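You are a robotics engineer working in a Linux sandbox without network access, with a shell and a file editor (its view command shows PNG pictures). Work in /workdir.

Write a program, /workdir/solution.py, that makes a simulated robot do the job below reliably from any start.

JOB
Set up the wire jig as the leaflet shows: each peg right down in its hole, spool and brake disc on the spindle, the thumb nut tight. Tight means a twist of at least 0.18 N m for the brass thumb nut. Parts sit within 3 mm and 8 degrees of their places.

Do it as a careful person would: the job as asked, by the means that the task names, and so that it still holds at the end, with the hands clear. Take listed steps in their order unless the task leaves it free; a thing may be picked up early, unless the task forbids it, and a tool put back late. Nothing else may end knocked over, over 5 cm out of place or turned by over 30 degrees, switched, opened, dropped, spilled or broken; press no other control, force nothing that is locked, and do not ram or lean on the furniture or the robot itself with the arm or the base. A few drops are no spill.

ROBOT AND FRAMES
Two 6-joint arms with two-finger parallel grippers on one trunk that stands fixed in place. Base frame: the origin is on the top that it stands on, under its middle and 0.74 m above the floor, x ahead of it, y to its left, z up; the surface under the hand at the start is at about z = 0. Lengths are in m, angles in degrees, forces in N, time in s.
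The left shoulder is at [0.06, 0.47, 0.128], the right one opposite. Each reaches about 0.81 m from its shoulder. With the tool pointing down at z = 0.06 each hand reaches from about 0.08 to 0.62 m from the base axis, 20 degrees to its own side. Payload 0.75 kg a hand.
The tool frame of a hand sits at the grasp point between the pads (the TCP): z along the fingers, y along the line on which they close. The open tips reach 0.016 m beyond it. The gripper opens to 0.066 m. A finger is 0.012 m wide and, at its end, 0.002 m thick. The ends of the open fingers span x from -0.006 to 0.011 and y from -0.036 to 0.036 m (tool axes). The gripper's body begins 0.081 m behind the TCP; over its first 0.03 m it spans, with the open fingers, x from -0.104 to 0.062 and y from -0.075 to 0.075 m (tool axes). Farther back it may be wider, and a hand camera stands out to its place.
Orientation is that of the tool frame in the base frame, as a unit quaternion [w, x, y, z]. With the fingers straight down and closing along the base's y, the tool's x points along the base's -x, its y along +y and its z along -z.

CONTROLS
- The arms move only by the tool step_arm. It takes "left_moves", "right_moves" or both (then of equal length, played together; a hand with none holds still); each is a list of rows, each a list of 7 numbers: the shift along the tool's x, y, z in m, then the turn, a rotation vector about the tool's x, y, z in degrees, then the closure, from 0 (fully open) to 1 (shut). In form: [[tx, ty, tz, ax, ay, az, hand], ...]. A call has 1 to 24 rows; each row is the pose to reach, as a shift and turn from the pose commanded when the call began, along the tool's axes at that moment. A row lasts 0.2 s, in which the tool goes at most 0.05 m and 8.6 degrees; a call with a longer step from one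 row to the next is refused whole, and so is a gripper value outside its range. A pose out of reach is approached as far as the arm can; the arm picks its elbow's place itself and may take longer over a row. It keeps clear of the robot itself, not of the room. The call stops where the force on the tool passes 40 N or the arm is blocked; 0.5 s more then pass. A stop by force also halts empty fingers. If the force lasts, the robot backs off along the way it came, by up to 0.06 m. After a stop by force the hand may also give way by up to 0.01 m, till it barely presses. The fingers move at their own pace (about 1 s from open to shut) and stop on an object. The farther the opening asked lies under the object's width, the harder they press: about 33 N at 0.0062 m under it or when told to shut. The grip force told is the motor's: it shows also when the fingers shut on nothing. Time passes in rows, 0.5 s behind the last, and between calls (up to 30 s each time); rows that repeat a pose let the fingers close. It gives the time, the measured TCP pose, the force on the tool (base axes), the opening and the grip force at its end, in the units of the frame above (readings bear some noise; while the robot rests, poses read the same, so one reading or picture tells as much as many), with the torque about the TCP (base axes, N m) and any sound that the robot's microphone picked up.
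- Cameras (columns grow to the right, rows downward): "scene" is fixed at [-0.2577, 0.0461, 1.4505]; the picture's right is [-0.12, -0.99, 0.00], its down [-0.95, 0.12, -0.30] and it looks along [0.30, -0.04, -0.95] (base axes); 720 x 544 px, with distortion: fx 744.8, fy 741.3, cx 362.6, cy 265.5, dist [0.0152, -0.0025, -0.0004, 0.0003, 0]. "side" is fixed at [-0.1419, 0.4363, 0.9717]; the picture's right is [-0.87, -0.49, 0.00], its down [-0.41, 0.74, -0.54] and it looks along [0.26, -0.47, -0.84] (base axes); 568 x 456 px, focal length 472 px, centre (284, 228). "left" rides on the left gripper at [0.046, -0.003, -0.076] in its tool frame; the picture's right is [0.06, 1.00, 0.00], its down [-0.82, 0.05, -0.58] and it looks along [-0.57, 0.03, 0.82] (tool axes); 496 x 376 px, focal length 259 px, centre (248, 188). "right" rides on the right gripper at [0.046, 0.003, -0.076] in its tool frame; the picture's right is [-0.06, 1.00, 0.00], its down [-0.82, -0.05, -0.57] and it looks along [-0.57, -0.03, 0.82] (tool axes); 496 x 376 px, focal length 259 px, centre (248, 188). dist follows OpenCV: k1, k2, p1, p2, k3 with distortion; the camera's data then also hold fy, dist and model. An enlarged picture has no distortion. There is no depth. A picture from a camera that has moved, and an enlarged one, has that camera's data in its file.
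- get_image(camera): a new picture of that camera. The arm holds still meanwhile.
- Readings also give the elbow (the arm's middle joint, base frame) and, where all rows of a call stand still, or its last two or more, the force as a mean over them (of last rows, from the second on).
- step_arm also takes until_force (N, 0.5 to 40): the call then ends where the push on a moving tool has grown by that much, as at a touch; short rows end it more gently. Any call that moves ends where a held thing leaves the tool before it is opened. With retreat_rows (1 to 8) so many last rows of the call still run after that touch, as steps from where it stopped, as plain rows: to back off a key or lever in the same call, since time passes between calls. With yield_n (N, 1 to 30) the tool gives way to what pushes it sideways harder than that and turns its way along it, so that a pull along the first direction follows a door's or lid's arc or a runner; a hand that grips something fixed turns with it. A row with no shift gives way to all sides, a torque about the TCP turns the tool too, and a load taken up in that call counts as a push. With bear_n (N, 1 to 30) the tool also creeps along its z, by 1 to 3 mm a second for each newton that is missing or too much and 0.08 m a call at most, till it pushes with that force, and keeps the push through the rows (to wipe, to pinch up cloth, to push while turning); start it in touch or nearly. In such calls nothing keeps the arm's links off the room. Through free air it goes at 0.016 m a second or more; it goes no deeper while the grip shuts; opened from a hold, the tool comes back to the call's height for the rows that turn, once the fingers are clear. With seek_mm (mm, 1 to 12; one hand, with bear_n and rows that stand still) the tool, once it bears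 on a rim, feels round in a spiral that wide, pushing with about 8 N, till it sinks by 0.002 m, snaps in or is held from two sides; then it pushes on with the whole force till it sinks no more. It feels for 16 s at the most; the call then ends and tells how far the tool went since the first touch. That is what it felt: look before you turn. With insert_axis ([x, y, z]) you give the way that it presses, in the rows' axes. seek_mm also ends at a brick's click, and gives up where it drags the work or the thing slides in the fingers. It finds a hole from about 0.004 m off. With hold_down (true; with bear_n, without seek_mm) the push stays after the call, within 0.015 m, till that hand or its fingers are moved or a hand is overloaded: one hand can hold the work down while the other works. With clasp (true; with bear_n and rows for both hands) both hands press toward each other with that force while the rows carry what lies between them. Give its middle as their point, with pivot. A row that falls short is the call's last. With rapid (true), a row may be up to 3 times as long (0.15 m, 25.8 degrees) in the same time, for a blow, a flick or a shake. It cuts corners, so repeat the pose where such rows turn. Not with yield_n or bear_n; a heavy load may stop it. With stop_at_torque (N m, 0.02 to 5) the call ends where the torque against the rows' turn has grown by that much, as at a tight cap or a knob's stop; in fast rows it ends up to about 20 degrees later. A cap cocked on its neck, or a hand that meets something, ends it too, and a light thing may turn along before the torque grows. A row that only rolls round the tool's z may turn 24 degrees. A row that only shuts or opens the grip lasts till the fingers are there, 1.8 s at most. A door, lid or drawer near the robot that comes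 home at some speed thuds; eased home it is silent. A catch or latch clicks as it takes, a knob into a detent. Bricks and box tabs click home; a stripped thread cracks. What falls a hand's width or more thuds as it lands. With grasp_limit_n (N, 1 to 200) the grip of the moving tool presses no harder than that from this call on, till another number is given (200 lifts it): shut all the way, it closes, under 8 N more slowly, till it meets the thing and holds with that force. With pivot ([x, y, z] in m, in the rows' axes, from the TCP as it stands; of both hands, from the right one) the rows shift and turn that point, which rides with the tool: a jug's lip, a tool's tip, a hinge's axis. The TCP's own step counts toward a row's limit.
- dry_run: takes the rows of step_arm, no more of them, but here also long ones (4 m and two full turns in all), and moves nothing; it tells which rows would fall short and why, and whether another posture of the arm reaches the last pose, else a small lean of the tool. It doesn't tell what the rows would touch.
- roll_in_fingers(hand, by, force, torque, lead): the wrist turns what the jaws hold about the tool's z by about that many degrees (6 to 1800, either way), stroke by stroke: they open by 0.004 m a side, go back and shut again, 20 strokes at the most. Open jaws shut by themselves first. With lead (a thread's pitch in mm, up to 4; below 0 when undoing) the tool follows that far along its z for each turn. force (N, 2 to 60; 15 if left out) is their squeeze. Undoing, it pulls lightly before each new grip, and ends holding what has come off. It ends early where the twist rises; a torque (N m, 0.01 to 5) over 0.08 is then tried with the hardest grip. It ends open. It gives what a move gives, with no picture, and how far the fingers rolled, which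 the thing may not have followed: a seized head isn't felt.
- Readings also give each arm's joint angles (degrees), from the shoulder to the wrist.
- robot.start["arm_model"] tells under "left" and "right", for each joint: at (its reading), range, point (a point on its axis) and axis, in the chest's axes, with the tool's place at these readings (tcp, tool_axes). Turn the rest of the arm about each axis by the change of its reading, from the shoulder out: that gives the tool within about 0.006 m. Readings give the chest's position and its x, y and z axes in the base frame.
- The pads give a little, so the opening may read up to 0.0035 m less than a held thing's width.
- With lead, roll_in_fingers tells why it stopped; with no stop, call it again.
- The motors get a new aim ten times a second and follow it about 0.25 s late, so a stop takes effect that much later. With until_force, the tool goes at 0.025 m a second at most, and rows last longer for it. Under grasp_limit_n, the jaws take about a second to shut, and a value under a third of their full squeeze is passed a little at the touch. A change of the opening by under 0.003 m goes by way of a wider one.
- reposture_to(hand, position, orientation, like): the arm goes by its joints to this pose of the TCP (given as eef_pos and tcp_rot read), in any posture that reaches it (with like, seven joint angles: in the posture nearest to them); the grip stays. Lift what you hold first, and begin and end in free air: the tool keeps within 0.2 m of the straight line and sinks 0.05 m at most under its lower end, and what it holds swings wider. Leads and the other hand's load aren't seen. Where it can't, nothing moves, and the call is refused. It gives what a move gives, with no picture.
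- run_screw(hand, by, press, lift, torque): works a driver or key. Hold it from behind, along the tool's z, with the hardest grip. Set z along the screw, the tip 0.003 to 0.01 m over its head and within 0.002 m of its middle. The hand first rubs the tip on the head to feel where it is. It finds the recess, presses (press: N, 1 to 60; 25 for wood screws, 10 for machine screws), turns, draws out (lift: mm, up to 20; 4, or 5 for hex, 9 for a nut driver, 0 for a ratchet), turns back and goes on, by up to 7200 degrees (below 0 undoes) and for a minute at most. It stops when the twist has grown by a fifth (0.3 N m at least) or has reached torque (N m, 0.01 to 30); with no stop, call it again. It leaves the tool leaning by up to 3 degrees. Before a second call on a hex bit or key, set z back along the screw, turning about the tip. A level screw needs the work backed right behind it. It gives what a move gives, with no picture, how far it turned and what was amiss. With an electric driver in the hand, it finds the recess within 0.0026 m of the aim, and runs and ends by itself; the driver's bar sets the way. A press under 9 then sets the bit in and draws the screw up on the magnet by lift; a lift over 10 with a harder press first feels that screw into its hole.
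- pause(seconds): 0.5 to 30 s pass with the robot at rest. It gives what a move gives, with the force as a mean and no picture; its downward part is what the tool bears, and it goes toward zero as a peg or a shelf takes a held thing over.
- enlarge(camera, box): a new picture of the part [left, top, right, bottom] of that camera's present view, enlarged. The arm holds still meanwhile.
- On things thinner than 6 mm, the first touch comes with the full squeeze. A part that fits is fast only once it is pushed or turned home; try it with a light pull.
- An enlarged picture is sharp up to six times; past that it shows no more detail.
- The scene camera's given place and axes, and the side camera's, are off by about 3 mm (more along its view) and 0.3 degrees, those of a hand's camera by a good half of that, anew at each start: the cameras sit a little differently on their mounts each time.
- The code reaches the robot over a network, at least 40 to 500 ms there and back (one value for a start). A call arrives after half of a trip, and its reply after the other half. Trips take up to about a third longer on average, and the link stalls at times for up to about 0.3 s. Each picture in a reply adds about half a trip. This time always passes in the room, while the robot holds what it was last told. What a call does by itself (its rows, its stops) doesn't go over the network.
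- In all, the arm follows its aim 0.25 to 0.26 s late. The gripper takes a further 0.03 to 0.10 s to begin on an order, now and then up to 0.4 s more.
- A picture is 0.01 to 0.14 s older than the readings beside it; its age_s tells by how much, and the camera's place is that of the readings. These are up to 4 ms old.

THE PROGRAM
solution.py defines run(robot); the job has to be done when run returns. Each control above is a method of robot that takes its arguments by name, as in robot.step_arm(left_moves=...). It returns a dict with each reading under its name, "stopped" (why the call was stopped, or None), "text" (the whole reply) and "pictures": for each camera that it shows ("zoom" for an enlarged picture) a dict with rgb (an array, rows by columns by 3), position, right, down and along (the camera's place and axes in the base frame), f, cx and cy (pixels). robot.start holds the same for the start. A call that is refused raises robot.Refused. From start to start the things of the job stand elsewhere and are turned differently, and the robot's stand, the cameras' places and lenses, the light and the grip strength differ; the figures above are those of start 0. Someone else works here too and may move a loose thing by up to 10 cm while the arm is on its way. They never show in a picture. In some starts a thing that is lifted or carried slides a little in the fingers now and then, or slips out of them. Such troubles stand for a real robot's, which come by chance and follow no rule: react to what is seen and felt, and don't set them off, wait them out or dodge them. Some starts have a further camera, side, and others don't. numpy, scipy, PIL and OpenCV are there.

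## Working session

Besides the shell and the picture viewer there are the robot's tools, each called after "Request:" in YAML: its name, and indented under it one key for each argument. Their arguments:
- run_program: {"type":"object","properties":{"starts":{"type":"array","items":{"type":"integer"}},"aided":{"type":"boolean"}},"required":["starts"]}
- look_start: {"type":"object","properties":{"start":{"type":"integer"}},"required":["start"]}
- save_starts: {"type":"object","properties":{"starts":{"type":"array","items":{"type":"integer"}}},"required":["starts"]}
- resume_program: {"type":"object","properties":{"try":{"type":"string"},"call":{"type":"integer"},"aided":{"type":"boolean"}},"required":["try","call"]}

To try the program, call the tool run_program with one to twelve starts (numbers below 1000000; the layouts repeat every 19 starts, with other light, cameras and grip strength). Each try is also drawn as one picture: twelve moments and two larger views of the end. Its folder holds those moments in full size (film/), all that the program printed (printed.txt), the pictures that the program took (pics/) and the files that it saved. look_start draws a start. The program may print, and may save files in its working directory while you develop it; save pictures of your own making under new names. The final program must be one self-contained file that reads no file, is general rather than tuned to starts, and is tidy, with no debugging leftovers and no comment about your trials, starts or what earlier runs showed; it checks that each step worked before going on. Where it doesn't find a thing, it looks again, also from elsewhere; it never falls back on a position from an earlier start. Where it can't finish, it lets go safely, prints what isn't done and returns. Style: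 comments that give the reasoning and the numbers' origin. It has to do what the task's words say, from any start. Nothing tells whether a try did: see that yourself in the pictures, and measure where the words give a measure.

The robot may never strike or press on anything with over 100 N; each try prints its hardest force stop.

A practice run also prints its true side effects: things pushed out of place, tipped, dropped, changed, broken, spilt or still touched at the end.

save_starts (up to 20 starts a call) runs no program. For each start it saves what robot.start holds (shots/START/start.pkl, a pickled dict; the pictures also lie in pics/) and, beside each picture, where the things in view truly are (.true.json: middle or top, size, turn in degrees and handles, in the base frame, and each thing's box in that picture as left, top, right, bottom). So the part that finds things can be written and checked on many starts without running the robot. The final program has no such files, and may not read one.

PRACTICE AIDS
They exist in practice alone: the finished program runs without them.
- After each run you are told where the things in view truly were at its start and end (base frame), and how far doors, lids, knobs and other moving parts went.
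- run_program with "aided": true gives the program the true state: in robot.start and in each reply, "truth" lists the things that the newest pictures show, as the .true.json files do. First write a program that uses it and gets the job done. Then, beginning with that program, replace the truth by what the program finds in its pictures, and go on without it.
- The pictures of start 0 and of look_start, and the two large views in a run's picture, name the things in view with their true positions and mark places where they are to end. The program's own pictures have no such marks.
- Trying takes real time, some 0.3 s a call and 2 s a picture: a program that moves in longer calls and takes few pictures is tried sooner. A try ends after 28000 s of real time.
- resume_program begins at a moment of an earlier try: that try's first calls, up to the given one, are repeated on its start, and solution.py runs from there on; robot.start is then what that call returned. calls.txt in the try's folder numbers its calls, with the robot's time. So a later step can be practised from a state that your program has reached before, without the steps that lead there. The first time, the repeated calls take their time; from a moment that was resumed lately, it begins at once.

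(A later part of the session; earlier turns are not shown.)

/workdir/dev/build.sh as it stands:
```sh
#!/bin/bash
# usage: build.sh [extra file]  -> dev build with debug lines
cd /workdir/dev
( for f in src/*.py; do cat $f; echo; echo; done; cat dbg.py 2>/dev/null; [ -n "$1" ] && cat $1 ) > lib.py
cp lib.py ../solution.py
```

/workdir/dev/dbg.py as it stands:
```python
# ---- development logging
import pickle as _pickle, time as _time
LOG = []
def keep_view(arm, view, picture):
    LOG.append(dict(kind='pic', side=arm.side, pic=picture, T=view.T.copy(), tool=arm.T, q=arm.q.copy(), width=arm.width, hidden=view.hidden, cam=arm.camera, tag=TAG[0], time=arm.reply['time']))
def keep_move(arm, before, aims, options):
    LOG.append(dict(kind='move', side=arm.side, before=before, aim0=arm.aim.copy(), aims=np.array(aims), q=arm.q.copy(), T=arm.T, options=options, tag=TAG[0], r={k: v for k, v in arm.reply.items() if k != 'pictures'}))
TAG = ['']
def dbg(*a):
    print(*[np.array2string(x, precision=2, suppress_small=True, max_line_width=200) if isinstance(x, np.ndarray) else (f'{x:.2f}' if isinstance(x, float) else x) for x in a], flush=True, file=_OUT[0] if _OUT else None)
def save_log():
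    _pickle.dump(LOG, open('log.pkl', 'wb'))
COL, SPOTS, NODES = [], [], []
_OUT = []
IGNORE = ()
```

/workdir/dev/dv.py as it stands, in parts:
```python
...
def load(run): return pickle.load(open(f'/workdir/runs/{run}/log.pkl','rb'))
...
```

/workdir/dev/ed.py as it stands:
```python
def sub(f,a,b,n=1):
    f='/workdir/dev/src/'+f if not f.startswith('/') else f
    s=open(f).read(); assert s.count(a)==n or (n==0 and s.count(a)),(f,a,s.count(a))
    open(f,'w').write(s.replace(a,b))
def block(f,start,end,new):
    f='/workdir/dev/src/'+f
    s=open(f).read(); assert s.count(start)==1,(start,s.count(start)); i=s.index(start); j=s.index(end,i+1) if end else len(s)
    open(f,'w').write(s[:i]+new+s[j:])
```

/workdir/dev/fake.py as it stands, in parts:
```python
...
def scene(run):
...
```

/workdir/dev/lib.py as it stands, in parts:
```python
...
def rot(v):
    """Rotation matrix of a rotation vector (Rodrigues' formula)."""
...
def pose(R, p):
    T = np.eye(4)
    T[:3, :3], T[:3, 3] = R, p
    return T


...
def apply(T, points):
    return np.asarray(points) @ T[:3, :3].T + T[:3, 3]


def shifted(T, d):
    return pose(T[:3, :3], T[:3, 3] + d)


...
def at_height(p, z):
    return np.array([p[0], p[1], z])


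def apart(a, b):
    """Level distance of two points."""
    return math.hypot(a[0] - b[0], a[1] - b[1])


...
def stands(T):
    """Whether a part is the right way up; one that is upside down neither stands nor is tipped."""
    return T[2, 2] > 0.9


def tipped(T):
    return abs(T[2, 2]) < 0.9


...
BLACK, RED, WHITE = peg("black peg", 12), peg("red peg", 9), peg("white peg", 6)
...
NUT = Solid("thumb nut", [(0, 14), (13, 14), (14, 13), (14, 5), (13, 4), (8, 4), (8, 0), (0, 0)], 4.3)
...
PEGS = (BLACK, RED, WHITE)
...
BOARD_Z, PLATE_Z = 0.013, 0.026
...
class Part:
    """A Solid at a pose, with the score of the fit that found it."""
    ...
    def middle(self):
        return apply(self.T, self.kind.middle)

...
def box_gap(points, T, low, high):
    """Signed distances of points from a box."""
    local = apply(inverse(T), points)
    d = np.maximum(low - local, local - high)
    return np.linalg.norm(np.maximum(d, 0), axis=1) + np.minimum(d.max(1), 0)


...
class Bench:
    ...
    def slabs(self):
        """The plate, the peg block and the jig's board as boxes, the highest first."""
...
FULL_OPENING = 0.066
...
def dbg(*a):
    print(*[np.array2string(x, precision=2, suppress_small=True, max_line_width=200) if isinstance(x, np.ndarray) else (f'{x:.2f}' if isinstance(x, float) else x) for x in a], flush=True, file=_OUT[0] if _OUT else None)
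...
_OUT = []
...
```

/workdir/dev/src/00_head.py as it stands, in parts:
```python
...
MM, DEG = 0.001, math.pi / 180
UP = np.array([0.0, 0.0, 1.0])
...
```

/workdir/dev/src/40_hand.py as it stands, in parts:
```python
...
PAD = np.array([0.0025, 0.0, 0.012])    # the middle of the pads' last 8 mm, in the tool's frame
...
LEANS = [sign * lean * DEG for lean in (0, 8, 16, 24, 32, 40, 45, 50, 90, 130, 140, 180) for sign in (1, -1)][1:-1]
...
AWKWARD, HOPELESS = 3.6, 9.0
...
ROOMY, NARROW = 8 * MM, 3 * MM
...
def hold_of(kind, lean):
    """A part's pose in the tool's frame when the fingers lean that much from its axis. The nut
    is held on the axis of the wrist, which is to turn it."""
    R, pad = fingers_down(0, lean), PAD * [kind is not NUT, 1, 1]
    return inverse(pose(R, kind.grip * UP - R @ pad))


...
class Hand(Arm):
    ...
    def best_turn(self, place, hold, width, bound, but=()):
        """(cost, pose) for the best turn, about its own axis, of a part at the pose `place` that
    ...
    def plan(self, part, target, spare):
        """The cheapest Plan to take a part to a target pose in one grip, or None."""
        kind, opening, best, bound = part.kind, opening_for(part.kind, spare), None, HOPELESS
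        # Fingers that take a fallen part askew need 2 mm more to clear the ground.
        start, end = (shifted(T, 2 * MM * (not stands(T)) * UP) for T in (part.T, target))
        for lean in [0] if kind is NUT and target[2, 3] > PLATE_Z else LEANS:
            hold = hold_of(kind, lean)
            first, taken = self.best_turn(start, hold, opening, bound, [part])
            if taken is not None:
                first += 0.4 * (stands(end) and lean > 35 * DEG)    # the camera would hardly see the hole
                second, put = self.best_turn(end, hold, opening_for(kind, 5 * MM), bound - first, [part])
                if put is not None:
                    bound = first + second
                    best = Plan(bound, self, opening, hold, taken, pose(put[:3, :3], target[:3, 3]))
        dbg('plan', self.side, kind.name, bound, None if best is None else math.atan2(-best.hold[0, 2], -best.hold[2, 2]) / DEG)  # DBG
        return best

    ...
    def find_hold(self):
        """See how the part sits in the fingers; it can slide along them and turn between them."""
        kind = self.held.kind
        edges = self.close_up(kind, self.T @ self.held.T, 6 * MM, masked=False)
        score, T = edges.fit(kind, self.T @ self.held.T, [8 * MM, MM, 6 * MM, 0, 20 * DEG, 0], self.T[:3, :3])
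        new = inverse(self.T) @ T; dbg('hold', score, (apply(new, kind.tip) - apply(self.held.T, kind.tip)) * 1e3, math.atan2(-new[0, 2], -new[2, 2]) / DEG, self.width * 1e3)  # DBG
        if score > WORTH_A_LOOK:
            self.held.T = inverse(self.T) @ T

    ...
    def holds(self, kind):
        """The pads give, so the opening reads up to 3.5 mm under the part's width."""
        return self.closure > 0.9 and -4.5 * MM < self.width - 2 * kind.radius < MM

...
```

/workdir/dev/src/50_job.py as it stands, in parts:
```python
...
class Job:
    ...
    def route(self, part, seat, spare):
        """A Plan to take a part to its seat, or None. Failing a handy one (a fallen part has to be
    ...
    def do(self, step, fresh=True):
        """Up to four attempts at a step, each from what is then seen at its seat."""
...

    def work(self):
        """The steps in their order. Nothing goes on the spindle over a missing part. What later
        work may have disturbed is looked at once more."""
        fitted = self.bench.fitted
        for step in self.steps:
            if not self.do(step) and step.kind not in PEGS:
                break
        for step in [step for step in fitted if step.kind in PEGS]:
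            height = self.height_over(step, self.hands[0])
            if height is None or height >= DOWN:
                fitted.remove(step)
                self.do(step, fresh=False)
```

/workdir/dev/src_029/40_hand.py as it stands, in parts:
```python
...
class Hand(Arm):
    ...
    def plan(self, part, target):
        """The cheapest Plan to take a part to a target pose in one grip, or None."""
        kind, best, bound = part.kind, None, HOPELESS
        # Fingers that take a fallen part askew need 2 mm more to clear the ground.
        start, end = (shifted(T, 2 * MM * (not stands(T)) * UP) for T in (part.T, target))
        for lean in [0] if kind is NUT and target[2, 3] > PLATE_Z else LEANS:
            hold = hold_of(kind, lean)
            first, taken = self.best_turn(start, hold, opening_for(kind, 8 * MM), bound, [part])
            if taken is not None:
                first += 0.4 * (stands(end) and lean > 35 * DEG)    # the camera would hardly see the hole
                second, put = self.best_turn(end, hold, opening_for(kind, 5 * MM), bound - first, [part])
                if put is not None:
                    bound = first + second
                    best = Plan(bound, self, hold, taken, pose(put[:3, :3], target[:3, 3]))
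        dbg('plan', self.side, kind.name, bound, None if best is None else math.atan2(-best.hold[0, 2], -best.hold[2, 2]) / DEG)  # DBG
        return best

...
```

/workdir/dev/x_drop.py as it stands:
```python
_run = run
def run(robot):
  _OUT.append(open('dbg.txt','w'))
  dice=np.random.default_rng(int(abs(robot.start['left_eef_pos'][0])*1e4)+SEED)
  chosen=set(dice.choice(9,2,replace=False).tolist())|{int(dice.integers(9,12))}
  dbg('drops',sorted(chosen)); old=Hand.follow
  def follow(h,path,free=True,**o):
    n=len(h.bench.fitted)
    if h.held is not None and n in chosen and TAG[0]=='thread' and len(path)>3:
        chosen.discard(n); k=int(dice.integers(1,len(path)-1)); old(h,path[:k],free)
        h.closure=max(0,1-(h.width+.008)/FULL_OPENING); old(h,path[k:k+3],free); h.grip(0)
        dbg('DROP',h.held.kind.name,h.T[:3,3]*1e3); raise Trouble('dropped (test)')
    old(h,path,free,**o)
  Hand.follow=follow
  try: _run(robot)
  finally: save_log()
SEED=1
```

```bash
cd /workdir/dev; sed -i 's/^SEED=1/SEED=2/' x_drop.py; ./build.sh x_drop.py; python3 -c "import lib"
```

```text
(no output)
```

Request:
run_program:
  starts: [400,404,407,409,412,415,416,417]

```text
start 400: the program ran to its end; ended at 1195 s after 680 calls; force stops 0; side effects: none; picture: runs/035_start400/film.png
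truly, at the start (base frame, m): large black peg middle [0.134, 0.288, 0.025], turned -69.0 degrees; large black peg middle [0.217, 0.213, 0.025], turned -69.0 degrees; medium red peg middle [0.105, 0.223, 0.025], turned -69.0 degrees; medium red peg middle [0.18, 0.306, 0.025], turned -69.0 degrees; medium red peg middle [0.17, 0.194, 0.025], turned -69.0 degrees; small white peg middle [0.087, 0.269, 0.025], turned -69.0 degrees; small white peg middle [0.198, 0.259, 0.025], turned -69.0 degrees; small white peg middle [0.123, 0.176, 0.025], turned -69.0 degrees; small white peg middle [0.152, 0.241, 0.025], turned -69.0 degrees; jig wire spool middle [0.061, -0.322, 0.013], turned 29.0 degrees; brake disc middle [0.253, -0.23, 0.005], turned 168.0 degrees; brass thumb nut middle [0.326, -0.271, 0.007], turned 61.0 degrees; brass wire spool middle [0.53, -0.545, 0.013], turned -90.0 degrees; copper wire spool middle [0.56, -0.465, 0.013], turned -90.0 degrees; peg block middle [0.152, 0.241, 0.011], turned -69.0 degrees
truly, at the end (base frame, m): large black peg middle [0.257, -0.047, 0.03], turned -84.0 degrees; large black peg middle [0.257, 0.017, 0.03], turned -69.0 degrees; medium red peg middle [0.161, -0.015, 0.03], turned -69.0 degrees; medium red peg middle [0.225, -0.079, 0.03], turned -99.0 degrees; medium red peg middle [0.225, 0.049, 0.03], turned -84.0 degrees; small white peg middle [0.193, 0.017, 0.03], turned -69.0 degrees; small white peg middle [0.193, -0.047, 0.03], turned -84.0 degrees; small white peg middle [0.171, 0.149, 0.006], turned 3.0 degrees; small white peg middle [0.225, -0.015, 0.03], turned -78.0 degrees; jig wire spool middle [0.225, -0.143, 0.031], turned -1.0 degrees; brake disc middle [0.225, -0.143, 0.049], turned -177.0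 degrees; brass thumb nut middle [0.225, -0.143, 0.061], turned 73.0 degrees; peg block middle [0.153, 0.242, 0.011], turned -68.0 degrees; brass wire spool middle [0.53, -0.545, 0.013], turned -90.0 degrees; copper wire spool middle [0.56, -0.465, 0.013], turned -90.0 degrees
Trouble: dropped (test).
Trouble: dropped (test).
Trouble: the white peg can't be reached as it lies.
Trouble: the white peg can't be reached as it lies.
Trouble: the white peg can't be reached as it lies.
Trouble: the white peg can't be reached as it lies.
Not done: white peg

start 404: the program ran to its end; ended at 1529 s after 901 calls; force stops 0; side effects: none; picture: runs/035_start404/film.png
truly, at the start (base frame, m): large black peg middle [0.241, 0.23, 0.025], turned -91.0 degrees; large black peg middle [0.29, 0.129, 0.025], turned -91.0 degrees; medium red peg middle [0.19, 0.18, 0.025], turned -91.0 degrees; medium red peg middle [0.291, 0.229, 0.025], turned -91.0 degrees; medium red peg middle [0.24, 0.13, 0.025], turned -91.0 degrees; small white peg middle [0.191, 0.23, 0.025], turned -91.0 degrees; small white peg middle [0.29, 0.179, 0.025], turned -91.0 degrees; small white peg middle [0.19, 0.13, 0.025], turned -91.0 degrees; small white peg middle [0.24, 0.18, 0.025], turned -91.0 degrees; jig wire spool middle [0.134, -0.2, 0.013], turned -9.0 degrees; brake disc middle [0.319, -0.256, 0.005], turned -96.0 degrees; brass thumb nut middle [0.468, -0.422, 0.007], turned 8.0 degrees; leaflet middle [0.564, 0.03, 0.133], turned -97.0 degrees; peg block middle [0.24, 0.18, 0.011], turned -91.0 degrees
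truly, at the end (base frame, m): large black peg middle [0.357, -0.047, 0.03], turned -90.0 degrees; large black peg middle [0.357, 0.017, 0.03], turned -90.0 degrees; medium red peg middle [0.261, -0.015, 0.03], turned -106.0 degrees; medium red peg middle [0.325, -0.079, 0.03], turned -106.0 degrees; medium red peg middle [0.325, 0.049, 0.03], turned -90.0 degrees; small white peg middle [0.325, -0.015, 0.03], turned -91.0 degrees; small white peg middle [0.296, 0.094, 0.006], turned 86.0 degrees; small white peg middle [0.293, -0.047, 0.03], turned -97.0 degrees; small white peg middle [0.293, 0.017, 0.03], turned -91.0 degrees; jig wire spool middle [0.325, -0.143, 0.031], turned -39.0 degrees; brake disc middle [0.325, -0.143, 0.049], turned -92.0 degrees; brass thumb nut middle [0.325, -0.143, 0.061], turned 37.0 degrees; peg block middle [0.241, 0.18, 0.011], turned -91.0 degrees
Trouble: dropped (test).
Trouble: dropped (test).
Trouble: no white peg is to be found.
Trouble: the white peg can't be reached as it lies.
Trouble: the white peg can't be reached as it lies.
Trouble: no white peg is to be found.
Trouble: dropped (test).
Not done: white peg

start 407: the program ran to its end; ended at 891 s after 632 calls; force stops 0; side effects: none; picture: runs/035_start407/film.png
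truly, at the start (base frame, m): large black peg middle [0.308, 0.343, 0.025], turned -118.0 degrees; large black peg middle [0.306, 0.231, 0.025], turned -118.0 degrees; medium red peg middle [0.241, 0.322, 0.025], turned -118.0 degrees; medium red peg middle [0.353, 0.319, 0.025], turned -118.0 degrees; medium red peg middle [0.262, 0.254, 0.025], turned -118.0 degrees; small white peg middle [0.264, 0.366, 0.025], turned -118.0 degrees; small white peg middle [0.329, 0.275, 0.025], turned -118.0 degrees; small white peg middle [0.217, 0.278, 0.025], turned -118.0 degrees; small white peg middle [0.285, 0.299, 0.025], turned -118.0 degrees; jig wire spool middle [0.345, -0.213, 0.013], turned -112.0 degrees; brake disc middle [0.439, -0.269, 0.005], turned -95.0 degrees; brass thumb nut middle [0.431, -0.332, 0.007], turned 69.0 degrees; peg block middle [0.285, 0.299, 0.011], turned -118.0 degrees; brass wire spool middle [0.63, -0.495, 0.013], turned -90.0 degrees; copper wire spool middle [0.66, -0.415, 0.013], turned -90.0 degrees
truly, at the end (base frame, m): large black peg middle [0.357, 0.067, 0.03], turned -148.0 degrees; large black peg middle [0.357, 0.003, 0.03], turned 48.0 degrees; medium red peg middle [0.325, 0.099, 0.03], turned -133.0 degrees; medium red peg middle [0.495, 0.129, 0.009], turned -180.0 degrees; medium red peg middle [0.261, 0.035, 0.03], turned -133.0 degrees; small white peg middle [0.293, 0.067, 0.03], turned -148.0 degrees; small white peg middle [0.325, 0.035, 0.03], turned -130.0 degrees; small white peg middle [0.293, 0.003, 0.03], turned -133.0 degrees; small white peg middle [0.389, 0.035, 0.03], turned -133.0 degrees; jig wire spool middle [0.325, -0.093, 0.031], turned -97.0 degrees; brake disc middle [0.325, -0.093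, 0.049], turned -43.0 degrees; brass thumb nut middle [0.325, -0.093, 0.061], turned 92.0 degrees; peg block middle [0.285, 0.298, 0.011], turned -118.0 degrees
Trouble: dropped (test).
Trouble: dropped (test).
Trouble: the red peg can't be reached as it lies.
Trouble: the red peg can't be reached as it lies.
Trouble: the red peg can't be reached as it lies.
Trouble: the red peg can't be reached as it lies.
Not done: red peg

start 409: the program ran to its end; ended at 1074 s after 644 calls; force stops 0; side effects: none; picture: runs/035_start409/film.png
truly, at the start (base frame, m): large black peg middle [0.331, 0.316, 0.025], turned -96.0 degrees; large black peg middle [0.37, 0.212, 0.025], turned -96.0 degrees; medium red peg middle [0.276, 0.272, 0.025], turned -96.0 degrees; medium red peg middle [0.381, 0.311, 0.025], turned -96.0 degrees; medium red peg middle [0.321, 0.217, 0.025], turned -96.0 degrees; small white peg middle [0.282, 0.322, 0.025], turned -96.0 degrees; small white peg middle [0.376, 0.261, 0.025], turned -96.0 degrees; small white peg middle [0.271, 0.222, 0.025], turned -96.0 degrees; small white peg middle [0.326, 0.267, 0.025], turned -96.0 degrees; jig wire spool middle [0.091, -0.24, 0.013], turned 116.0 degrees; brake disc middle [0.418, -0.275, 0.005], turned 119.0 degrees; brass thumb nut middle [0.303, -0.366, 0.007], turned 162.0 degrees; peg block middle [0.326, 0.267, 0.011], turned -96.0 degrees; leaflet middle [0.549, 0.038, 0.133], turned -96.0 degrees
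truly, at the end (base frame, m): large black peg middle [0.307, -0.047, 0.03], turned -127.0 degrees; large black peg middle [0.307, 0.017, 0.03], turned -111.0 degrees; medium red peg middle [0.275, 0.049, 0.03], turned -111.0 degrees; medium red peg middle [0.275, -0.079, 0.03], turned -141.0 degrees; medium red peg middle [0.211, -0.015, 0.03], turned -102.0 degrees; small white peg middle [0.275, -0.015, 0.03], turned -126.0 degrees; small white peg middle [0.243, -0.047, 0.03], turned -140.0 degrees; small white peg middle [0.243, 0.017, 0.03], turned -126.0 degrees; small white peg middle [0.339, -0.015, 0.03], turned -103.0 degrees; jig wire spool middle [0.275, -0.143, 0.031], turned 101.0 degrees; brake disc middle [0.275, -0.143, 0.049], turned 123.0 degrees; brass thumb nut middle [0.275, -0.143, 0.061], turned 176.0 degrees; peg block middle [0.325, 0.265, 0.011], turned -96.0 degrees; brass wire spool middle [0.58, -0.545, 0.013], turned -90.0 degrees; copper wire spool middle [0.61, -0.465, 0.013], turned -90.0 degrees
Trouble: dropped (test).
Trouble: dropped (test).
Trouble: dropped (test).
All parts are seen in their places, and the thumb nut is tight.

start 412: the program ran to its end; ended at 1774 s after 899 calls; force stops 0; side effects: none; picture: runs/035_start412/film.png
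truly, at the start (base frame, m): large black peg middle [0.216, 0.268, 0.025], turned -88.0 degrees; large black peg middle [0.27, 0.17, 0.025], turned -88.0 degrees; medium red peg middle [0.168, 0.217, 0.025], turned -88.0 degrees; medium red peg middle [0.266, 0.27, 0.025], turned -88.0 degrees; medium red peg middle [0.22, 0.169, 0.025], turned -88.0 degrees; small white peg middle [0.166, 0.267, 0.025], turned -88.0 degrees; small white peg middle [0.268, 0.22, 0.025], turned -88.0 degrees; small white peg middle [0.17, 0.167, 0.025], turned -88.0 degrees; small white peg middle [0.218, 0.219, 0.025], turned -88.0 degrees; jig wire spool middle [0.109, -0.211, 0.013], turned 26.0 degrees; brake disc middle [0.344, -0.273, 0.005], turned -96.0 degrees; brass thumb nut middle [0.389, -0.358, 0.007], turned 58.0 degrees; peg block middle [0.218, 0.219, 0.011], turned -88.0 degrees; brass wire spool middle [0.63, -0.545, 0.013], turned -90.0 degrees; copper wire spool middle [0.66, -0.465, 0.013], turned -90.0 degrees; leaflet middle [0.535, 0.068, 0.133], turned -77.0 degrees
truly, at the end (base frame, m): large black peg middle [0.208, 0.252, 0.033], turned -118.0 degrees; large black peg middle [0.357, 0.017, 0.03], turned -90.0 degrees; medium red peg middle [0.325, 0.049, 0.03], turned -88.0 degrees; medium red peg middle [0.325, -0.079, 0.03], turned -104.0 degrees; medium red peg middle [0.261, -0.015, 0.03], turned -103.0 degrees; small white peg middle [0.325, -0.015, 0.03], turned -87.0 degrees; small white peg middle [0.389, -0.015, 0.03], turned 7.0 degrees; small white peg middle [0.293, -0.047, 0.03], turned -72.0 degrees; small white peg middle [0.293, 0.017, 0.03], turned -88.0 degrees; jig wire spool middle [0.325, -0.143, 0.031], turned -4.0 degrees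; brake disc middle [0.325, -0.143, 0.049], turned 51.0 degrees; brass thumb nut middle [0.325, -0.143, 0.061], turned 71.0 degrees; peg block middle [0.216, 0.222, 0.011], turned -88.0 degrees
Trouble: dropped (test).
Trouble: no black peg is to be found.
Trouble: the black peg can't be reached as it lies.
Trouble: the black peg can't be reached as it lies.
Trouble: the black peg can't be reached as it lies.
Trouble: dropped (test).
Trouble: the white peg is no longer where it was.
Trouble: dropped (test).
Not done: black peg

start 415: the program ran to its end; ended at 863 s after 643 calls; force stops 0; side effects: none; picture: runs/035_start415/film.png
truly, at the start (base frame, m): large black peg middle [0.12, 0.26, 0.025], turned -102.0 degrees; large black peg middle [0.149, 0.152, 0.025], turned -102.0 degrees; medium red peg middle [0.061, 0.221, 0.025], turned -102.0 degrees; medium red peg middle [0.169, 0.25, 0.025], turned -102.0 degrees; medium red peg middle [0.1, 0.162, 0.025], turned -102.0 degrees; small white peg middle [0.071, 0.27, 0.025], turned -102.0 degrees; small white peg middle [0.159, 0.201, 0.025], turned -102.0 degrees; small white peg middle [0.051, 0.172, 0.025], turned -102.0 degrees; small white peg middle [0.11, 0.211, 0.025], turned -102.0 degrees; jig wire spool middle [0.113, -0.245, 0.013], turned -93.0 degrees; brake disc middle [0.344, -0.333, 0.005], turned 61.0 degrees; brass thumb nut middle [0.042, -0.303, 0.007], turned -139.0 degrees; brass wire spool middle [0.48, -0.545, 0.013], turned -90.0 degrees; copper wire spool middle [0.51, -0.465, 0.013], turned -90.0 degrees; leaflet middle [0.388, -0.078, 0.133], turned -89.0 degrees
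truly, at the end (base frame, m): large black peg middle [0.207, 0.017, 0.03], turned -101.0 degrees; large black peg middle [0.207, -0.047, 0.03], turned -102.0 degrees; medium red peg middle [0.175, -0.079, 0.03], turned -111.0 degrees; medium red peg middle [0.175, 0.049, 0.03], turned -117.0 degrees; medium red peg middle [0.111, -0.015, 0.03], turned -132.0 degrees; small white peg middle [0.143, 0.017, 0.03], turned -86.0 degrees; small white peg middle [0.239, -0.015, 0.03], turned -102.0 degrees; small white peg middle [0.175, -0.015, 0.03], turned -87.0 degrees; small white peg middle [0.143, -0.047, 0.03], turned -101.0 degrees; jig wire spool middle [0.175, -0.143, 0.031], turned -93.0 degrees; brake disc middle [0.175, -0.143, 0.049], turned 30.0 degrees; brass thumb nut middle [0.175, -0.143, 0.061], turned -170.0 degrees; brass wire spool middle [0.48, -0.545, 0.013], turned -90.0 degrees; copper wire spool middle [0.51, -0.465, 0.013], turned -90.0 degrees; peg block middle [0.11, 0.211, 0.011], turned -101.0 degrees; leaflet middle [0.388, -0.078, 0.133], turned -89.0 degrees
Trouble: dropped (test).
Trouble: dropped (test).
Trouble: dropped (test).
All parts are seen in their places, and the thumb nut is tight.

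start 416: the program ran to its end; ended at 1159 s after 663 calls; force stops 0; side effects: none; picture: runs/035_start416/film.png
truly, at the start (base frame, m): large black peg middle [0.28, 0.264, 0.025], turned -123.0 degrees; large black peg middle [0.267, 0.153, 0.025], turned -123.0 degrees; medium red peg middle [0.211, 0.249, 0.025], turned -123.0 degrees; medium red peg middle [0.322, 0.236, 0.025], turned -123.0 degrees; medium red peg middle [0.225, 0.18, 0.025], turned -123.0 degrees; small white peg middle [0.238, 0.291, 0.025], turned -123.0 degrees; small white peg middle [0.295, 0.195, 0.025], turned -123.0 degrees; small white peg middle [0.184, 0.207, 0.025], turned -123.0 degrees; small white peg middle [0.253, 0.222, 0.025], turned -123.0 degrees; jig wire spool middle [0.18, -0.176, 0.013], turned -124.0 degrees; brake disc middle [0.37, -0.25, 0.005], turned -64.0 degrees; brass thumb nut middle [0.469, -0.42, 0.007], turned -149.0 degrees; leaflet middle [0.567, 0.003, 0.133], turned -89.0 degrees; peg block middle [0.253, 0.222, 0.011], turned -123.0 degrees
truly, at the end (base frame, m): large black peg middle [0.357, 0.017, 0.03], turned -139.0 degrees; large black peg middle [0.357, -0.047, 0.03], turned -123.0 degrees; medium red peg middle [0.325, -0.079, 0.03], turned -123.0 degrees; medium red peg middle [0.325, 0.049, 0.03], turned -137.0 degrees; medium red peg middle [0.261, -0.015, 0.03], turned -129.0 degrees; small white peg middle [0.293, 0.017, 0.03], turned -138.0 degrees; small white peg middle [0.293, -0.047, 0.03], turned -137.0 degrees; small white peg middle [0.325, -0.015, 0.03], turned -123.0 degrees; small white peg middle [0.389, -0.015, 0.03], turned -138.0 degrees; jig wire spool middle [0.325, -0.143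, 0.031], turned -154.0 degrees; brake disc middle [0.325, -0.143, 0.049], turned -63.0 degrees; brass thumb nut middle [0.325, -0.143, 0.061], turned -120.0 degrees; peg block middle [0.252, 0.222, 0.011], turned -123.0 degrees
Trouble: dropped (test).
Trouble: dropped (test).
Trouble: the red peg is no longer where it was.
Trouble: dropped (test).
All parts are seen in their places, and the thumb nut is tight.

start 417: the program ran to its end; ended at 1022 s after 677 calls; force stops 0; side effects: none; picture: runs/035_start417/film.png
truly, at the start (base frame, m): large black peg middle [0.256, 0.295, 0.025], turned -74.0 degrees; large black peg middle [0.332, 0.213, 0.025], turned -74.0 degrees; medium red peg middle [0.222, 0.233, 0.025], turned -74.0 degrees; medium red peg middle [0.304, 0.309, 0.025], turned -74.0 degrees; medium red peg middle [0.284, 0.199, 0.025], turned -74.0 degrees; small white peg middle [0.208, 0.281, 0.025], turned -74.0 degrees; small white peg middle [0.318, 0.261, 0.025], turned -74.0 degrees; small white peg middle [0.236, 0.185, 0.025], turned -74.0 degrees; small white peg middle [0.27, 0.247, 0.025], turned -74.0 degrees; jig wire spool middle [0.238, -0.257, 0.013], turned 119.0 degrees; brake disc middle [0.319, -0.3, 0.005], turned 139.0 degrees; brass thumb nut middle [0.401, -0.385, 0.007], turned 77.0 degrees; peg block middle [0.27, 0.247, 0.011], turned -74.0 degrees; leaflet middle [0.562, -0.118, 0.133], turned -87.0 degrees
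truly, at the end (base frame, m): large black peg middle [0.307, -0.047, 0.03], turned -89.0 degrees; large black peg middle [0.307, 0.017, 0.03], turned -88.0 degrees; medium red peg middle [0.275, 0.049, 0.03], turned -74.0 degrees; medium red peg middle [0.275, -0.079, 0.03], turned 174.0 degrees; medium red peg middle [0.211, -0.015, 0.03], turned -103.0 degrees; small white peg middle [0.243, -0.047, 0.03], turned -103.0 degrees; small white peg middle [0.339, -0.015, 0.03], turned -88.0 degrees; small white peg middle [0.275, -0.015, 0.03], turned 38.0 degrees; small white peg middle [0.243, 0.017, 0.03], turned -103.0 degrees; jig wire spool middle [0.275, -0.143, 0.031], turned 134.0 degrees; brake disc middle [0.275, -0.143, 0.049], turned 168.0 degrees; brass thumb nut middle [0.275, -0.143, 0.061], turned 94.0 degrees; peg block middle [0.27, 0.247, 0.011], turned -74.0 degrees; brass wire spool middle [0.58, -0.545, 0.013], turned -90.0 degrees; copper wire spool middle [0.61, -0.465, 0.013], turned -90.0 degrees
Trouble: dropped (test).
Trouble: dropped (test).
Trouble: dropped (test).
All parts are seen in their places, and the thumb nut is tight.
```

```bash
cd /workdir; n=0; for r in runs/0{19,20,26,27,28,30,31,32,33,34}_*; do n=$((n+1)); grep -H "Trouble\|TROUBLE" $r/printed.txt 2>/dev/null; done | sed 's/runs\///; s/\/printed.txt//' | cut -c1-130 | awk -F: '{k=$3 $4; gsub(/(black|red|white) peg|spool|brake disc|thumb nut/,"X",k); c[k]++; w[k]=w[k] " " $1} END{for(k in c) print c[k], k, "|", substr(w[k],1,150)}' | sort -rn; ls -d runs/0{19,20,26,27,28,30,31,32,33,34}_* | wc -l; grep -l "slipped" runs/*/printed.txt
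```

```text
5  the X is no longer where it was. |  026_start224 027_start225 027_start71 030_start304 031_start327
4  the left arm was stopped stopped in row 12 (left hand) |  026_start225 026_start225 026_start225 026_start225
3  the left arm was stopped stopped in row 18 (left hand) |  026_start225 026_start225 026_start225
3  the left arm was stopped stopped in row 11 (left hand) |  026_start225 026_start225 026_start225
2  the arm doesn't reach there. |  033_start383 033_start383
2  the X can't be reached as it lies. |  027_start35 027_start73
1  there is no free way. |  030_start304
1  the right arm was stopped stopped in row 7 (right hand) |  031_start342
1  the right arm was stopped stopped in row 24 (right hand) |  026_start19
1  the right arm was stopped stopped in row 2 (right hand) |  020_start205
1  the right arm fell short. |  034_start440
1  the left arm was stopped stopped in row 4 (left hand) |  026_start225
1  the left arm was stopped stopped in row 2 (left hand) |  026_start225
1  the leaflet can't be read. |  027_start7
1  the fingers didn't shut on the X. |  020_start200
1  the X has shifted too far in the fingers. |  033_start383
80
```

```bash
cd /workdir; python3 - <<'E'
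import glob,re,numpy as np
# how far did parts slide in the fingers (hold lines), in natural runs
big=[]
for f in sorted(glob.glob('runs/0[23][0-9]_*/dbg.txt')):
    if f[5:8] in ('023','024','025','029','035','021','022'): continue
    for l in open(f):
        if l.startswith('hold'):
            v=[float(x) for x in re.findall(r'-?\d+\.?\d*',l)]
            if v[0]>.36 and np.linalg.norm(v[1:4])>3: big.append((f[5:17],v[1:5]))
print(len(big)); print(big[:25])
E
```

```text
18
[('020_start194', [1.26, 0.12, -2.76, 0.27]), ('020_start196', [0.35, -0.07, -2.98, 0.5]), ('020_start204', [0.41, 0.13, 5.99, 1.05]), ('020_start205', [5.0, 0.01, -0.1, 13.24]), ('026_start220', [-3.65, 0.14, 1.19, -5.65]), ('026_start222', [1.2, -0.1, 3.95, 16.44]), ('026_start231', [3.1, 0.23, 0.38, -48.86]), ('026_start57/', [-3.32, 0.03, 0.31, -5.52]), ('027_start35/', [-2.83, 0.04, 1.09, -3.85]), ('027_start38/', [-0.1, 0.39, -3.06, 0.75]), ('027_start73/', [-3.14, 0.0, 1.1, -5.21]), ('027_start90/', [0.73, 0.33, 3.6, 3.04]), ('028_start12/', [-0.44, 0.27, 5.73, 7.53]), ('028_start12/', [0.18, -0.15, -5.79, -0.7]), ('028_start35/', [-3.59, -0.01, 0.74, -6.56]), ('034_start440', [2.51, 0.2, -1.81, -50.19]), ('034_start459', [2.68, 0.29, -1.68, -48.86]), ('034_start478', [3.15, -0.27, -2.11, -47.69])]
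```

```bash
cd /workdir/dev; cp -r src src_035; sed -n 1,66p src/23_edges.py | grep -v DBG; grep -n "PEGS\b.*=\|^WHITE\|^RED\|^BLACK\|def peg" -A1 src/22_solid.py; grep -n "opening_for\|\.holds(\|def holds" src/*.py
```

```text
class Edges:
    """For each pixel of a view and each of 12 directions, how far the next edge of that
    direction is (directional chamfer matching). Steps of log brightness count, as they are
    the same in light and shade."""

    DARK = 12.0             # grey levels added before the logarithm, or grain in black would be edges
    OVER_GRAIN = 2.5        # few pixels of mere grain reach so many times its median gradient
    FAINTEST = 0.006        # a white peg differs from the white plate by little more, per pixel

    def __init__(self, view, blur=1.2):
        self.view, self.slack = view, 2 * blur
        soft = np.log(cv2.GaussianBlur(view.rgb.astype(np.float32), (0, 0), blur) + self.DARK)
        gx, gy = (cv2.Sobel(soft, cv2.CV_32F, *d, scale=0.125) for d in ((1, 0), (0, 1)))
        xx, yy, xy = (gx * gx).mean(2), (gy * gy).mean(2), (gx * gy).mean(2)
        angle = 0.5 * np.arctan2(2 * xy, xx - yy)
        strength = np.sqrt(0.5 * (xx + yy + np.hypot(xx - yy, 2 * xy)))
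        # An edge is a ridge of the gradient that stands out from the grain round it. The median
        # filter takes only bytes, hence the scale.
        coarse = np.clip(strength[::3, ::3] * 5000, 0, 255).astype(np.uint8)
        grain = cv2.resize(cv2.medianBlur(coarse, 15), tuple(view.size)) / 5000
        edge = strength > np.maximum(self.OVER_GRAIN * grain, self.FAINTEST / blur)
        edge &= cv2.dilate(view.hidden, np.ones((7, 7), np.uint8)) == 0
        normal = np.stack([np.cos(angle), np.sin(angle)], -1)
        for sign in (1, -1):
            edge &= strength >= view.sample(view.pixels() + sign * normal, strength)
        self.far = np.empty((12, *edge.shape), np.float32)
        for k in range(12):     # a doubled angle is the same for both senses of an edge
            others = ~edge | (np.abs(wrap(2 * angle - k * math.pi / 6)) > 40 * DEG)
            self.far[k] = cv2.distanceTransform(others.astype(np.uint8), cv2.DIST_L2, 3)

    def trace(self, shape, T):
        """The shape's edge points that show in the pose T, and their directions' numbers."""
        points, tangents = shape.outline(apply(inverse(T), self.view.eye))
        uv = self.view.project(apply(T, points))
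        du, dv = (self.view.project(apply(T, points + 0.1 * MM * tangents)) - uv).T
        # A rim seen edge-on crowds its points; one to each 1.5 mm of the picture is kept.
        _, kept = np.unique((uv / (15 * np.hypot(du, dv).max())).round(), axis=0, return_index=True)
        return points[kept], np.round(np.arctan2(du, -dv)[kept] / math.pi * 12).astype(int) % 12

    def fit(self, shape, T, reach, axes=np.eye(3)):
        """(score from 0 to 1, pose) of the shape's best pose near T. `reach` gives how far it
        may be shifted along, and turned about, the columns of `axes`. A random search that
        narrows round its best finds."""
        view, dice = self.view, np.random.default_rng(0)
        reach, middle = np.asarray(reach, float), apply(T, shape.middle)
        stray = (reach[:3].max() + reach[3:].max() * shape.span) * view.f[0] / np.linalg.norm(middle - view.eye)
        best, found = np.zeros((1, 6)), T
        for level in range(7):      # the last level has 1/160 of the reach: under a tenth of a mm
            points, ways = self.trace(shape, found)
            width, count = (0.4 * 0.5 ** level, 40) if level else (1, int(np.clip(stray ** 2, 200, 3000)))
            tries = best[:, None] + width * dice.uniform(-1, 1, (len(best), count, 6))
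            tries = np.vstack([best, tries.reshape(-1, 6)]).clip(-1, 1)
            R = Rotation.from_rotvec((tries[:, 3:] * reach[3:]) @ axes.T).as_matrix()
            shift = middle + (tries[:, :3] * reach[:3]) @ axes.T
            uv = view.project((apply(T, points) - middle) @ R.transpose(0, 2, 1) + shift[:, None])
            j, i = np.moveaxis(np.clip(uv, 0, view.size - 1).round().astype(int), -1, 0)
            shows = view.shows(uv)
            near = np.clip(1 - self.far[ways, i, j] / max(self.slack, 0.15 * width * stray), 0, 1)
            score = (near * shows).sum(1) / np.maximum(shows.sum(1), 0.7 * len(points))    # 30 % may be hidden
            order = np.argsort(0.01 * (tries ** 2 * (reach > 0)).sum(1) - score)[:20]      # a tie goes to the guess
            best, k = tries[order], order[0]
            found = pose(R[k] @ T[:3, :3], R[k] @ (T[:3, 3] - middle) + shift[k])
        # A straight edge matches much of a small shape, so its worst direction counts as well.
        weights = np.cos((ways - np.arange(12)[:, None]) * math.pi / 12) ** 4 * shows[k]
        return math.sqrt(score[k] * (weights @ near[k] / (weights.sum(1) + 1e-6)).min()), found

78:def peg(name, radius):
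79-    """A head 18 mm high on a chamfered pin 11 mm long."""
--
84:BLACK, RED, WHITE = peg("black peg", 12), peg("red peg", 9), peg("white peg", 6)
85-SPOOL = Solid("spool", [(0, 26), (28, 26), (28, 23), (26.5, 23), (26.5, 3), (28, 3), (28, 0), (0, 0)], 4.3, grip=15)
--
91:PEGS = (BLACK, RED, WHITE)
92-ONE_WAY_UP = (*PEGS, NUT)      # spool and disc are alike at both ends
src/40_hand.py:52:def opening_for(kind, spare):
src/40_hand.py:169:        kind, opening, best, bound = part.kind, opening_for(part.kind, spare), None, HOPELESS
src/40_hand.py:177:                second, put = self.best_turn(end, hold, opening_for(kind, 5 * MM), bound - first, [part])
src/40_hand.py:239:    def holds(self, kind):
src/40_hand.py:244:        if not self.holds(self.held.kind):
src/40_hand.py:269:        if not self.holds(kind):
src/40_hand.py:302:        return q is not None and self.room(q, opening_for(self.held.kind, 5 * MM), load=False) > -1.5 * MM
src/40_hand.py:348:            _, turned = self.best_turn(shifted(seat, 3 * MM * UP), self.held.T, opening_for(kind, 5 * MM), HOPELESS)
src/40_hand.py:390:        if not self.holds(NUT):
src/50_job.py:316:            if hand.held is not None and hand.holds(hand.held.kind):
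```

```bash
cd /workdir/dev; python3 - <<'E'
from ed import *
f='40_hand.py'
sub(f,'''def opening_for(kind, spare):
    """The opening that leaves `spare` on each side of a part."""
    return min(FULL_OPENING, 2 * (kind.radius + spare))
''','''def holds_by_ends(kind):
    """Its poses when the pads are on its two ends: the only way to a peg that lies along an edge."""
    turns = [rot([sign * 90 * DEG, 0, 0]) for sign in (1, -1)]
    return [pose(R, PAD - R @ (kind.tip + kind.height * UP) / 2) for R in turns]


def span(kind, hold):
    """A held part's width between the pads."""
    return kind.height - kind.tip[2] if abs(hold[1, 2]) > 0.9 else 2 * kind.radius


def opening_for(kind, hold, spare=5 * MM):
    """The opening that leaves `spare` on each side of a part; 5 mm will do to let it go."""
    return min(FULL_OPENING, span(kind, hold) + 2 * spare)
''')
sub(f,'''        kind, opening, best, bound = part.kind, opening_for(part.kind, spare), None, HOPELESS
''','''        kind, best, bound = part.kind, None, HOPELESS
''')
sub(f,'''        for lean in [0] if kind is NUT and target[2, 3] > PLATE_Z else LEANS:
            hold = hold_of(kind, lean)
''','''        leans = [0] if kind is NUT and target[2, 3] > PLATE_Z else LEANS
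        for hold in [hold_of(kind, lean) for lean in leans] + holds_by_ends(kind) * (kind in PEGS and tipped(end)):
            opening = opening_for(kind, hold, spare)
''')
sub(f,'''                first += 0.4 * (stands(end) and lean > 35 * DEG)    # the camera would hardly see the hole
''','''                first += span(kind, hold) != 2 * kind.radius        # a pin's end is a poor hold
                first += 0.4 * (stands(end) and hold[0, 2] < -0.6)  # leaning by 37 degrees, the camera misses the hole
''')
sub(f,'opening_for(kind, 5 * MM), bound - first','opening_for(kind, hold), bound - first')
sub(f,'''    def holds(self, kind):
        """The pads give, so the opening reads up to 3.5 mm under the part's width."""
        return self.closure > 0.9 and -4.5 * MM < self.width - 2 * kind.radius < MM
''','''    def holds(self, kind, hold):
        """The pads give, so the opening reads up to 3.5 mm under the part's width."""
        return self.closure > 0.9 and -4.5 * MM < self.width - span(kind, hold) < MM
''')
sub(f,'self.holds(self.held.kind)','self.holds(self.held.kind, self.held.T)')
sub(f,'if not self.holds(kind):','if not self.holds(kind, plan.hold):')
sub(f,'opening_for(self.held.kind, 5 * MM)','opening_for(self.held.kind, self.held.T)')
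sub(f,'''            kind = self.held.kind
            _, turned = self.best_turn(shifted(seat, 3 * MM * UP), self.held.T, opening_for(kind, 5 * MM), HOPELESS)
''','''            kind, hold = self.held.kind, self.held.T
            _, turned = self.best_turn(shifted(seat, 3 * MM * UP), hold, opening_for(kind, hold), HOPELESS)
''')
sub(f,'self.holds(NUT)','self.holds(NUT, hold_of(NUT, 0))')
f='50_job.py'
sub(f,'hand.holds(hand.held.kind)','hand.holds(hand.held.kind, hand.held.T)')
block(f,'    def work(self):','        for step in [step for step in fitted if step.kind in PEGS]:','''    def work(self):
        """The steps in their order. A fallen peg may be hemmed in by the others, so one that fails
        is tried again after them. Nothing goes on the spindle over a missing part. What later
        work may have disturbed is looked at once more."""
        fitted = self.bench.fitted
        for step in [step for step in self.steps if step.kind in PEGS and not self.do(step)]:
            self.do(step, fresh=False)
        for step in self.steps:
            if step.kind not in PEGS and not self.do(step):
                break
''')
E
./build.sh run.py; cat > b20.py <<'E'
from fake import *
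lib._OUT.append(open('/dev/null','w'))
def show(P): return f"{P.hand.side[0]}{P.cost:.1f}/"+("ends" if abs(P.hold[1,2])>.9 else f"{math.atan2(-P.hold[0,2],-P.hold[2,2])/DEG:.0f}")+" %.0f"%(P.opening*1e3)
for run,kind,near in [('035_start400',WHITE,(.171,.149)),('035_start404',WHITE,(.296,.094)),('035_start407',RED,(.495,.129)),('035_start412',BLACK,(.208,.252))]:
    J,B,th=scene(run)
    l=[l for l in open(f'/workdir/runs/{run}/dbg.txt') if l.startswith('block')][0]
    gs=[e['guess'] for e in load(run) if e.get('part')==kind.name and e['tag']=='locate' and apart(apply(e['guess'],kind.middle),near)<.03]
    T=gs[-1]; seat=[s for s in J.steps if s.kind is kind][-1]; B.fitted=[s for s in J.steps[:9] if s is not seat]
    T=shifted(T,at_height(np.r_[near,0]-apply(T,(kind.tip+kind.height*UP)/2),0))   # true place, as the block is the true one
    B.jig[:2,3]=[[t for t in th if t['name']=='peg block'] and {'400':(.225,-.015),'404':(.325,-.015),'407':(.325,.035),'412':(.325,-.015)}[run[-3:]]][0]
    p=Part(kind,T); out=[]; t=time.time()
    print(run,'axis',T[:3,2].round(2),'gaps',[round(float(box_gap(p.middle[None],*s)[0])*1e3) for s in B.slabs()])
    for k in range(4):
        B.loose=[p]
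        P=J.route(p,seat.T,ROOMY) or J.route(p,seat.T,NARROW)
        if P is None: out.append('none'); break
        out.append(show(P))
        if np.allclose(P.put[:3,3],seat.T[:3,3]): break
        p=Part(kind,P.put)
    print('  ',out,round(time.time()-t),flush=True)
E
sed -i '1a import time' b20.py; python3 b20.py
```

```text
035_start400 axis [-0.06  1.    0.  ] gaps [84, 12, 70]Traceback (most recent call last):
  File "/workdir/dev/b20.py", line 16, in <module>
    P=J.route(p,seat.T,ROOMY) or J.route(p,seat.T,NARROW)
      ~~~~~~~^^^^^^^^^^^^^^^^
  File "/workdir/dev/lib.py", line 1820, in route
    direct = self.best_plan(part, [seat], spare)
  File "/workdir/dev/lib.py", line 1814, in best_plan
    return cheapest(hand.plan(part, target, spare) for target in targets for hand in self.hands)
  File "/workdir/dev/lib.py", line 1208, in cheapest
    return min(filter(None, plans), key=lambda plan: plan.cost, default=None)
  File "/workdir/dev/lib.py", line 1814, in <genexpr>
    return cheapest(hand.plan(part, target, spare) for target in targets for hand in self.hands)
                    ~~~~~~~~~^^^^^^^^^^^^^^^^^^^^^
  File "/workdir/dev/lib.py", line 1357, in plan
    for hold in [hold_of(kind, lean) for lean in leans] + holds_by_ends(kind) * (kind in PEGS and tipped(end)):
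                                                          ~~~~~~~~~~~~~~~~~~~~^~~~~~~~~~~~~~~~~~~~~~~~~~~~~~~~
TypeError: can't multiply sequence by non-int of type 'numpy.bool'
```

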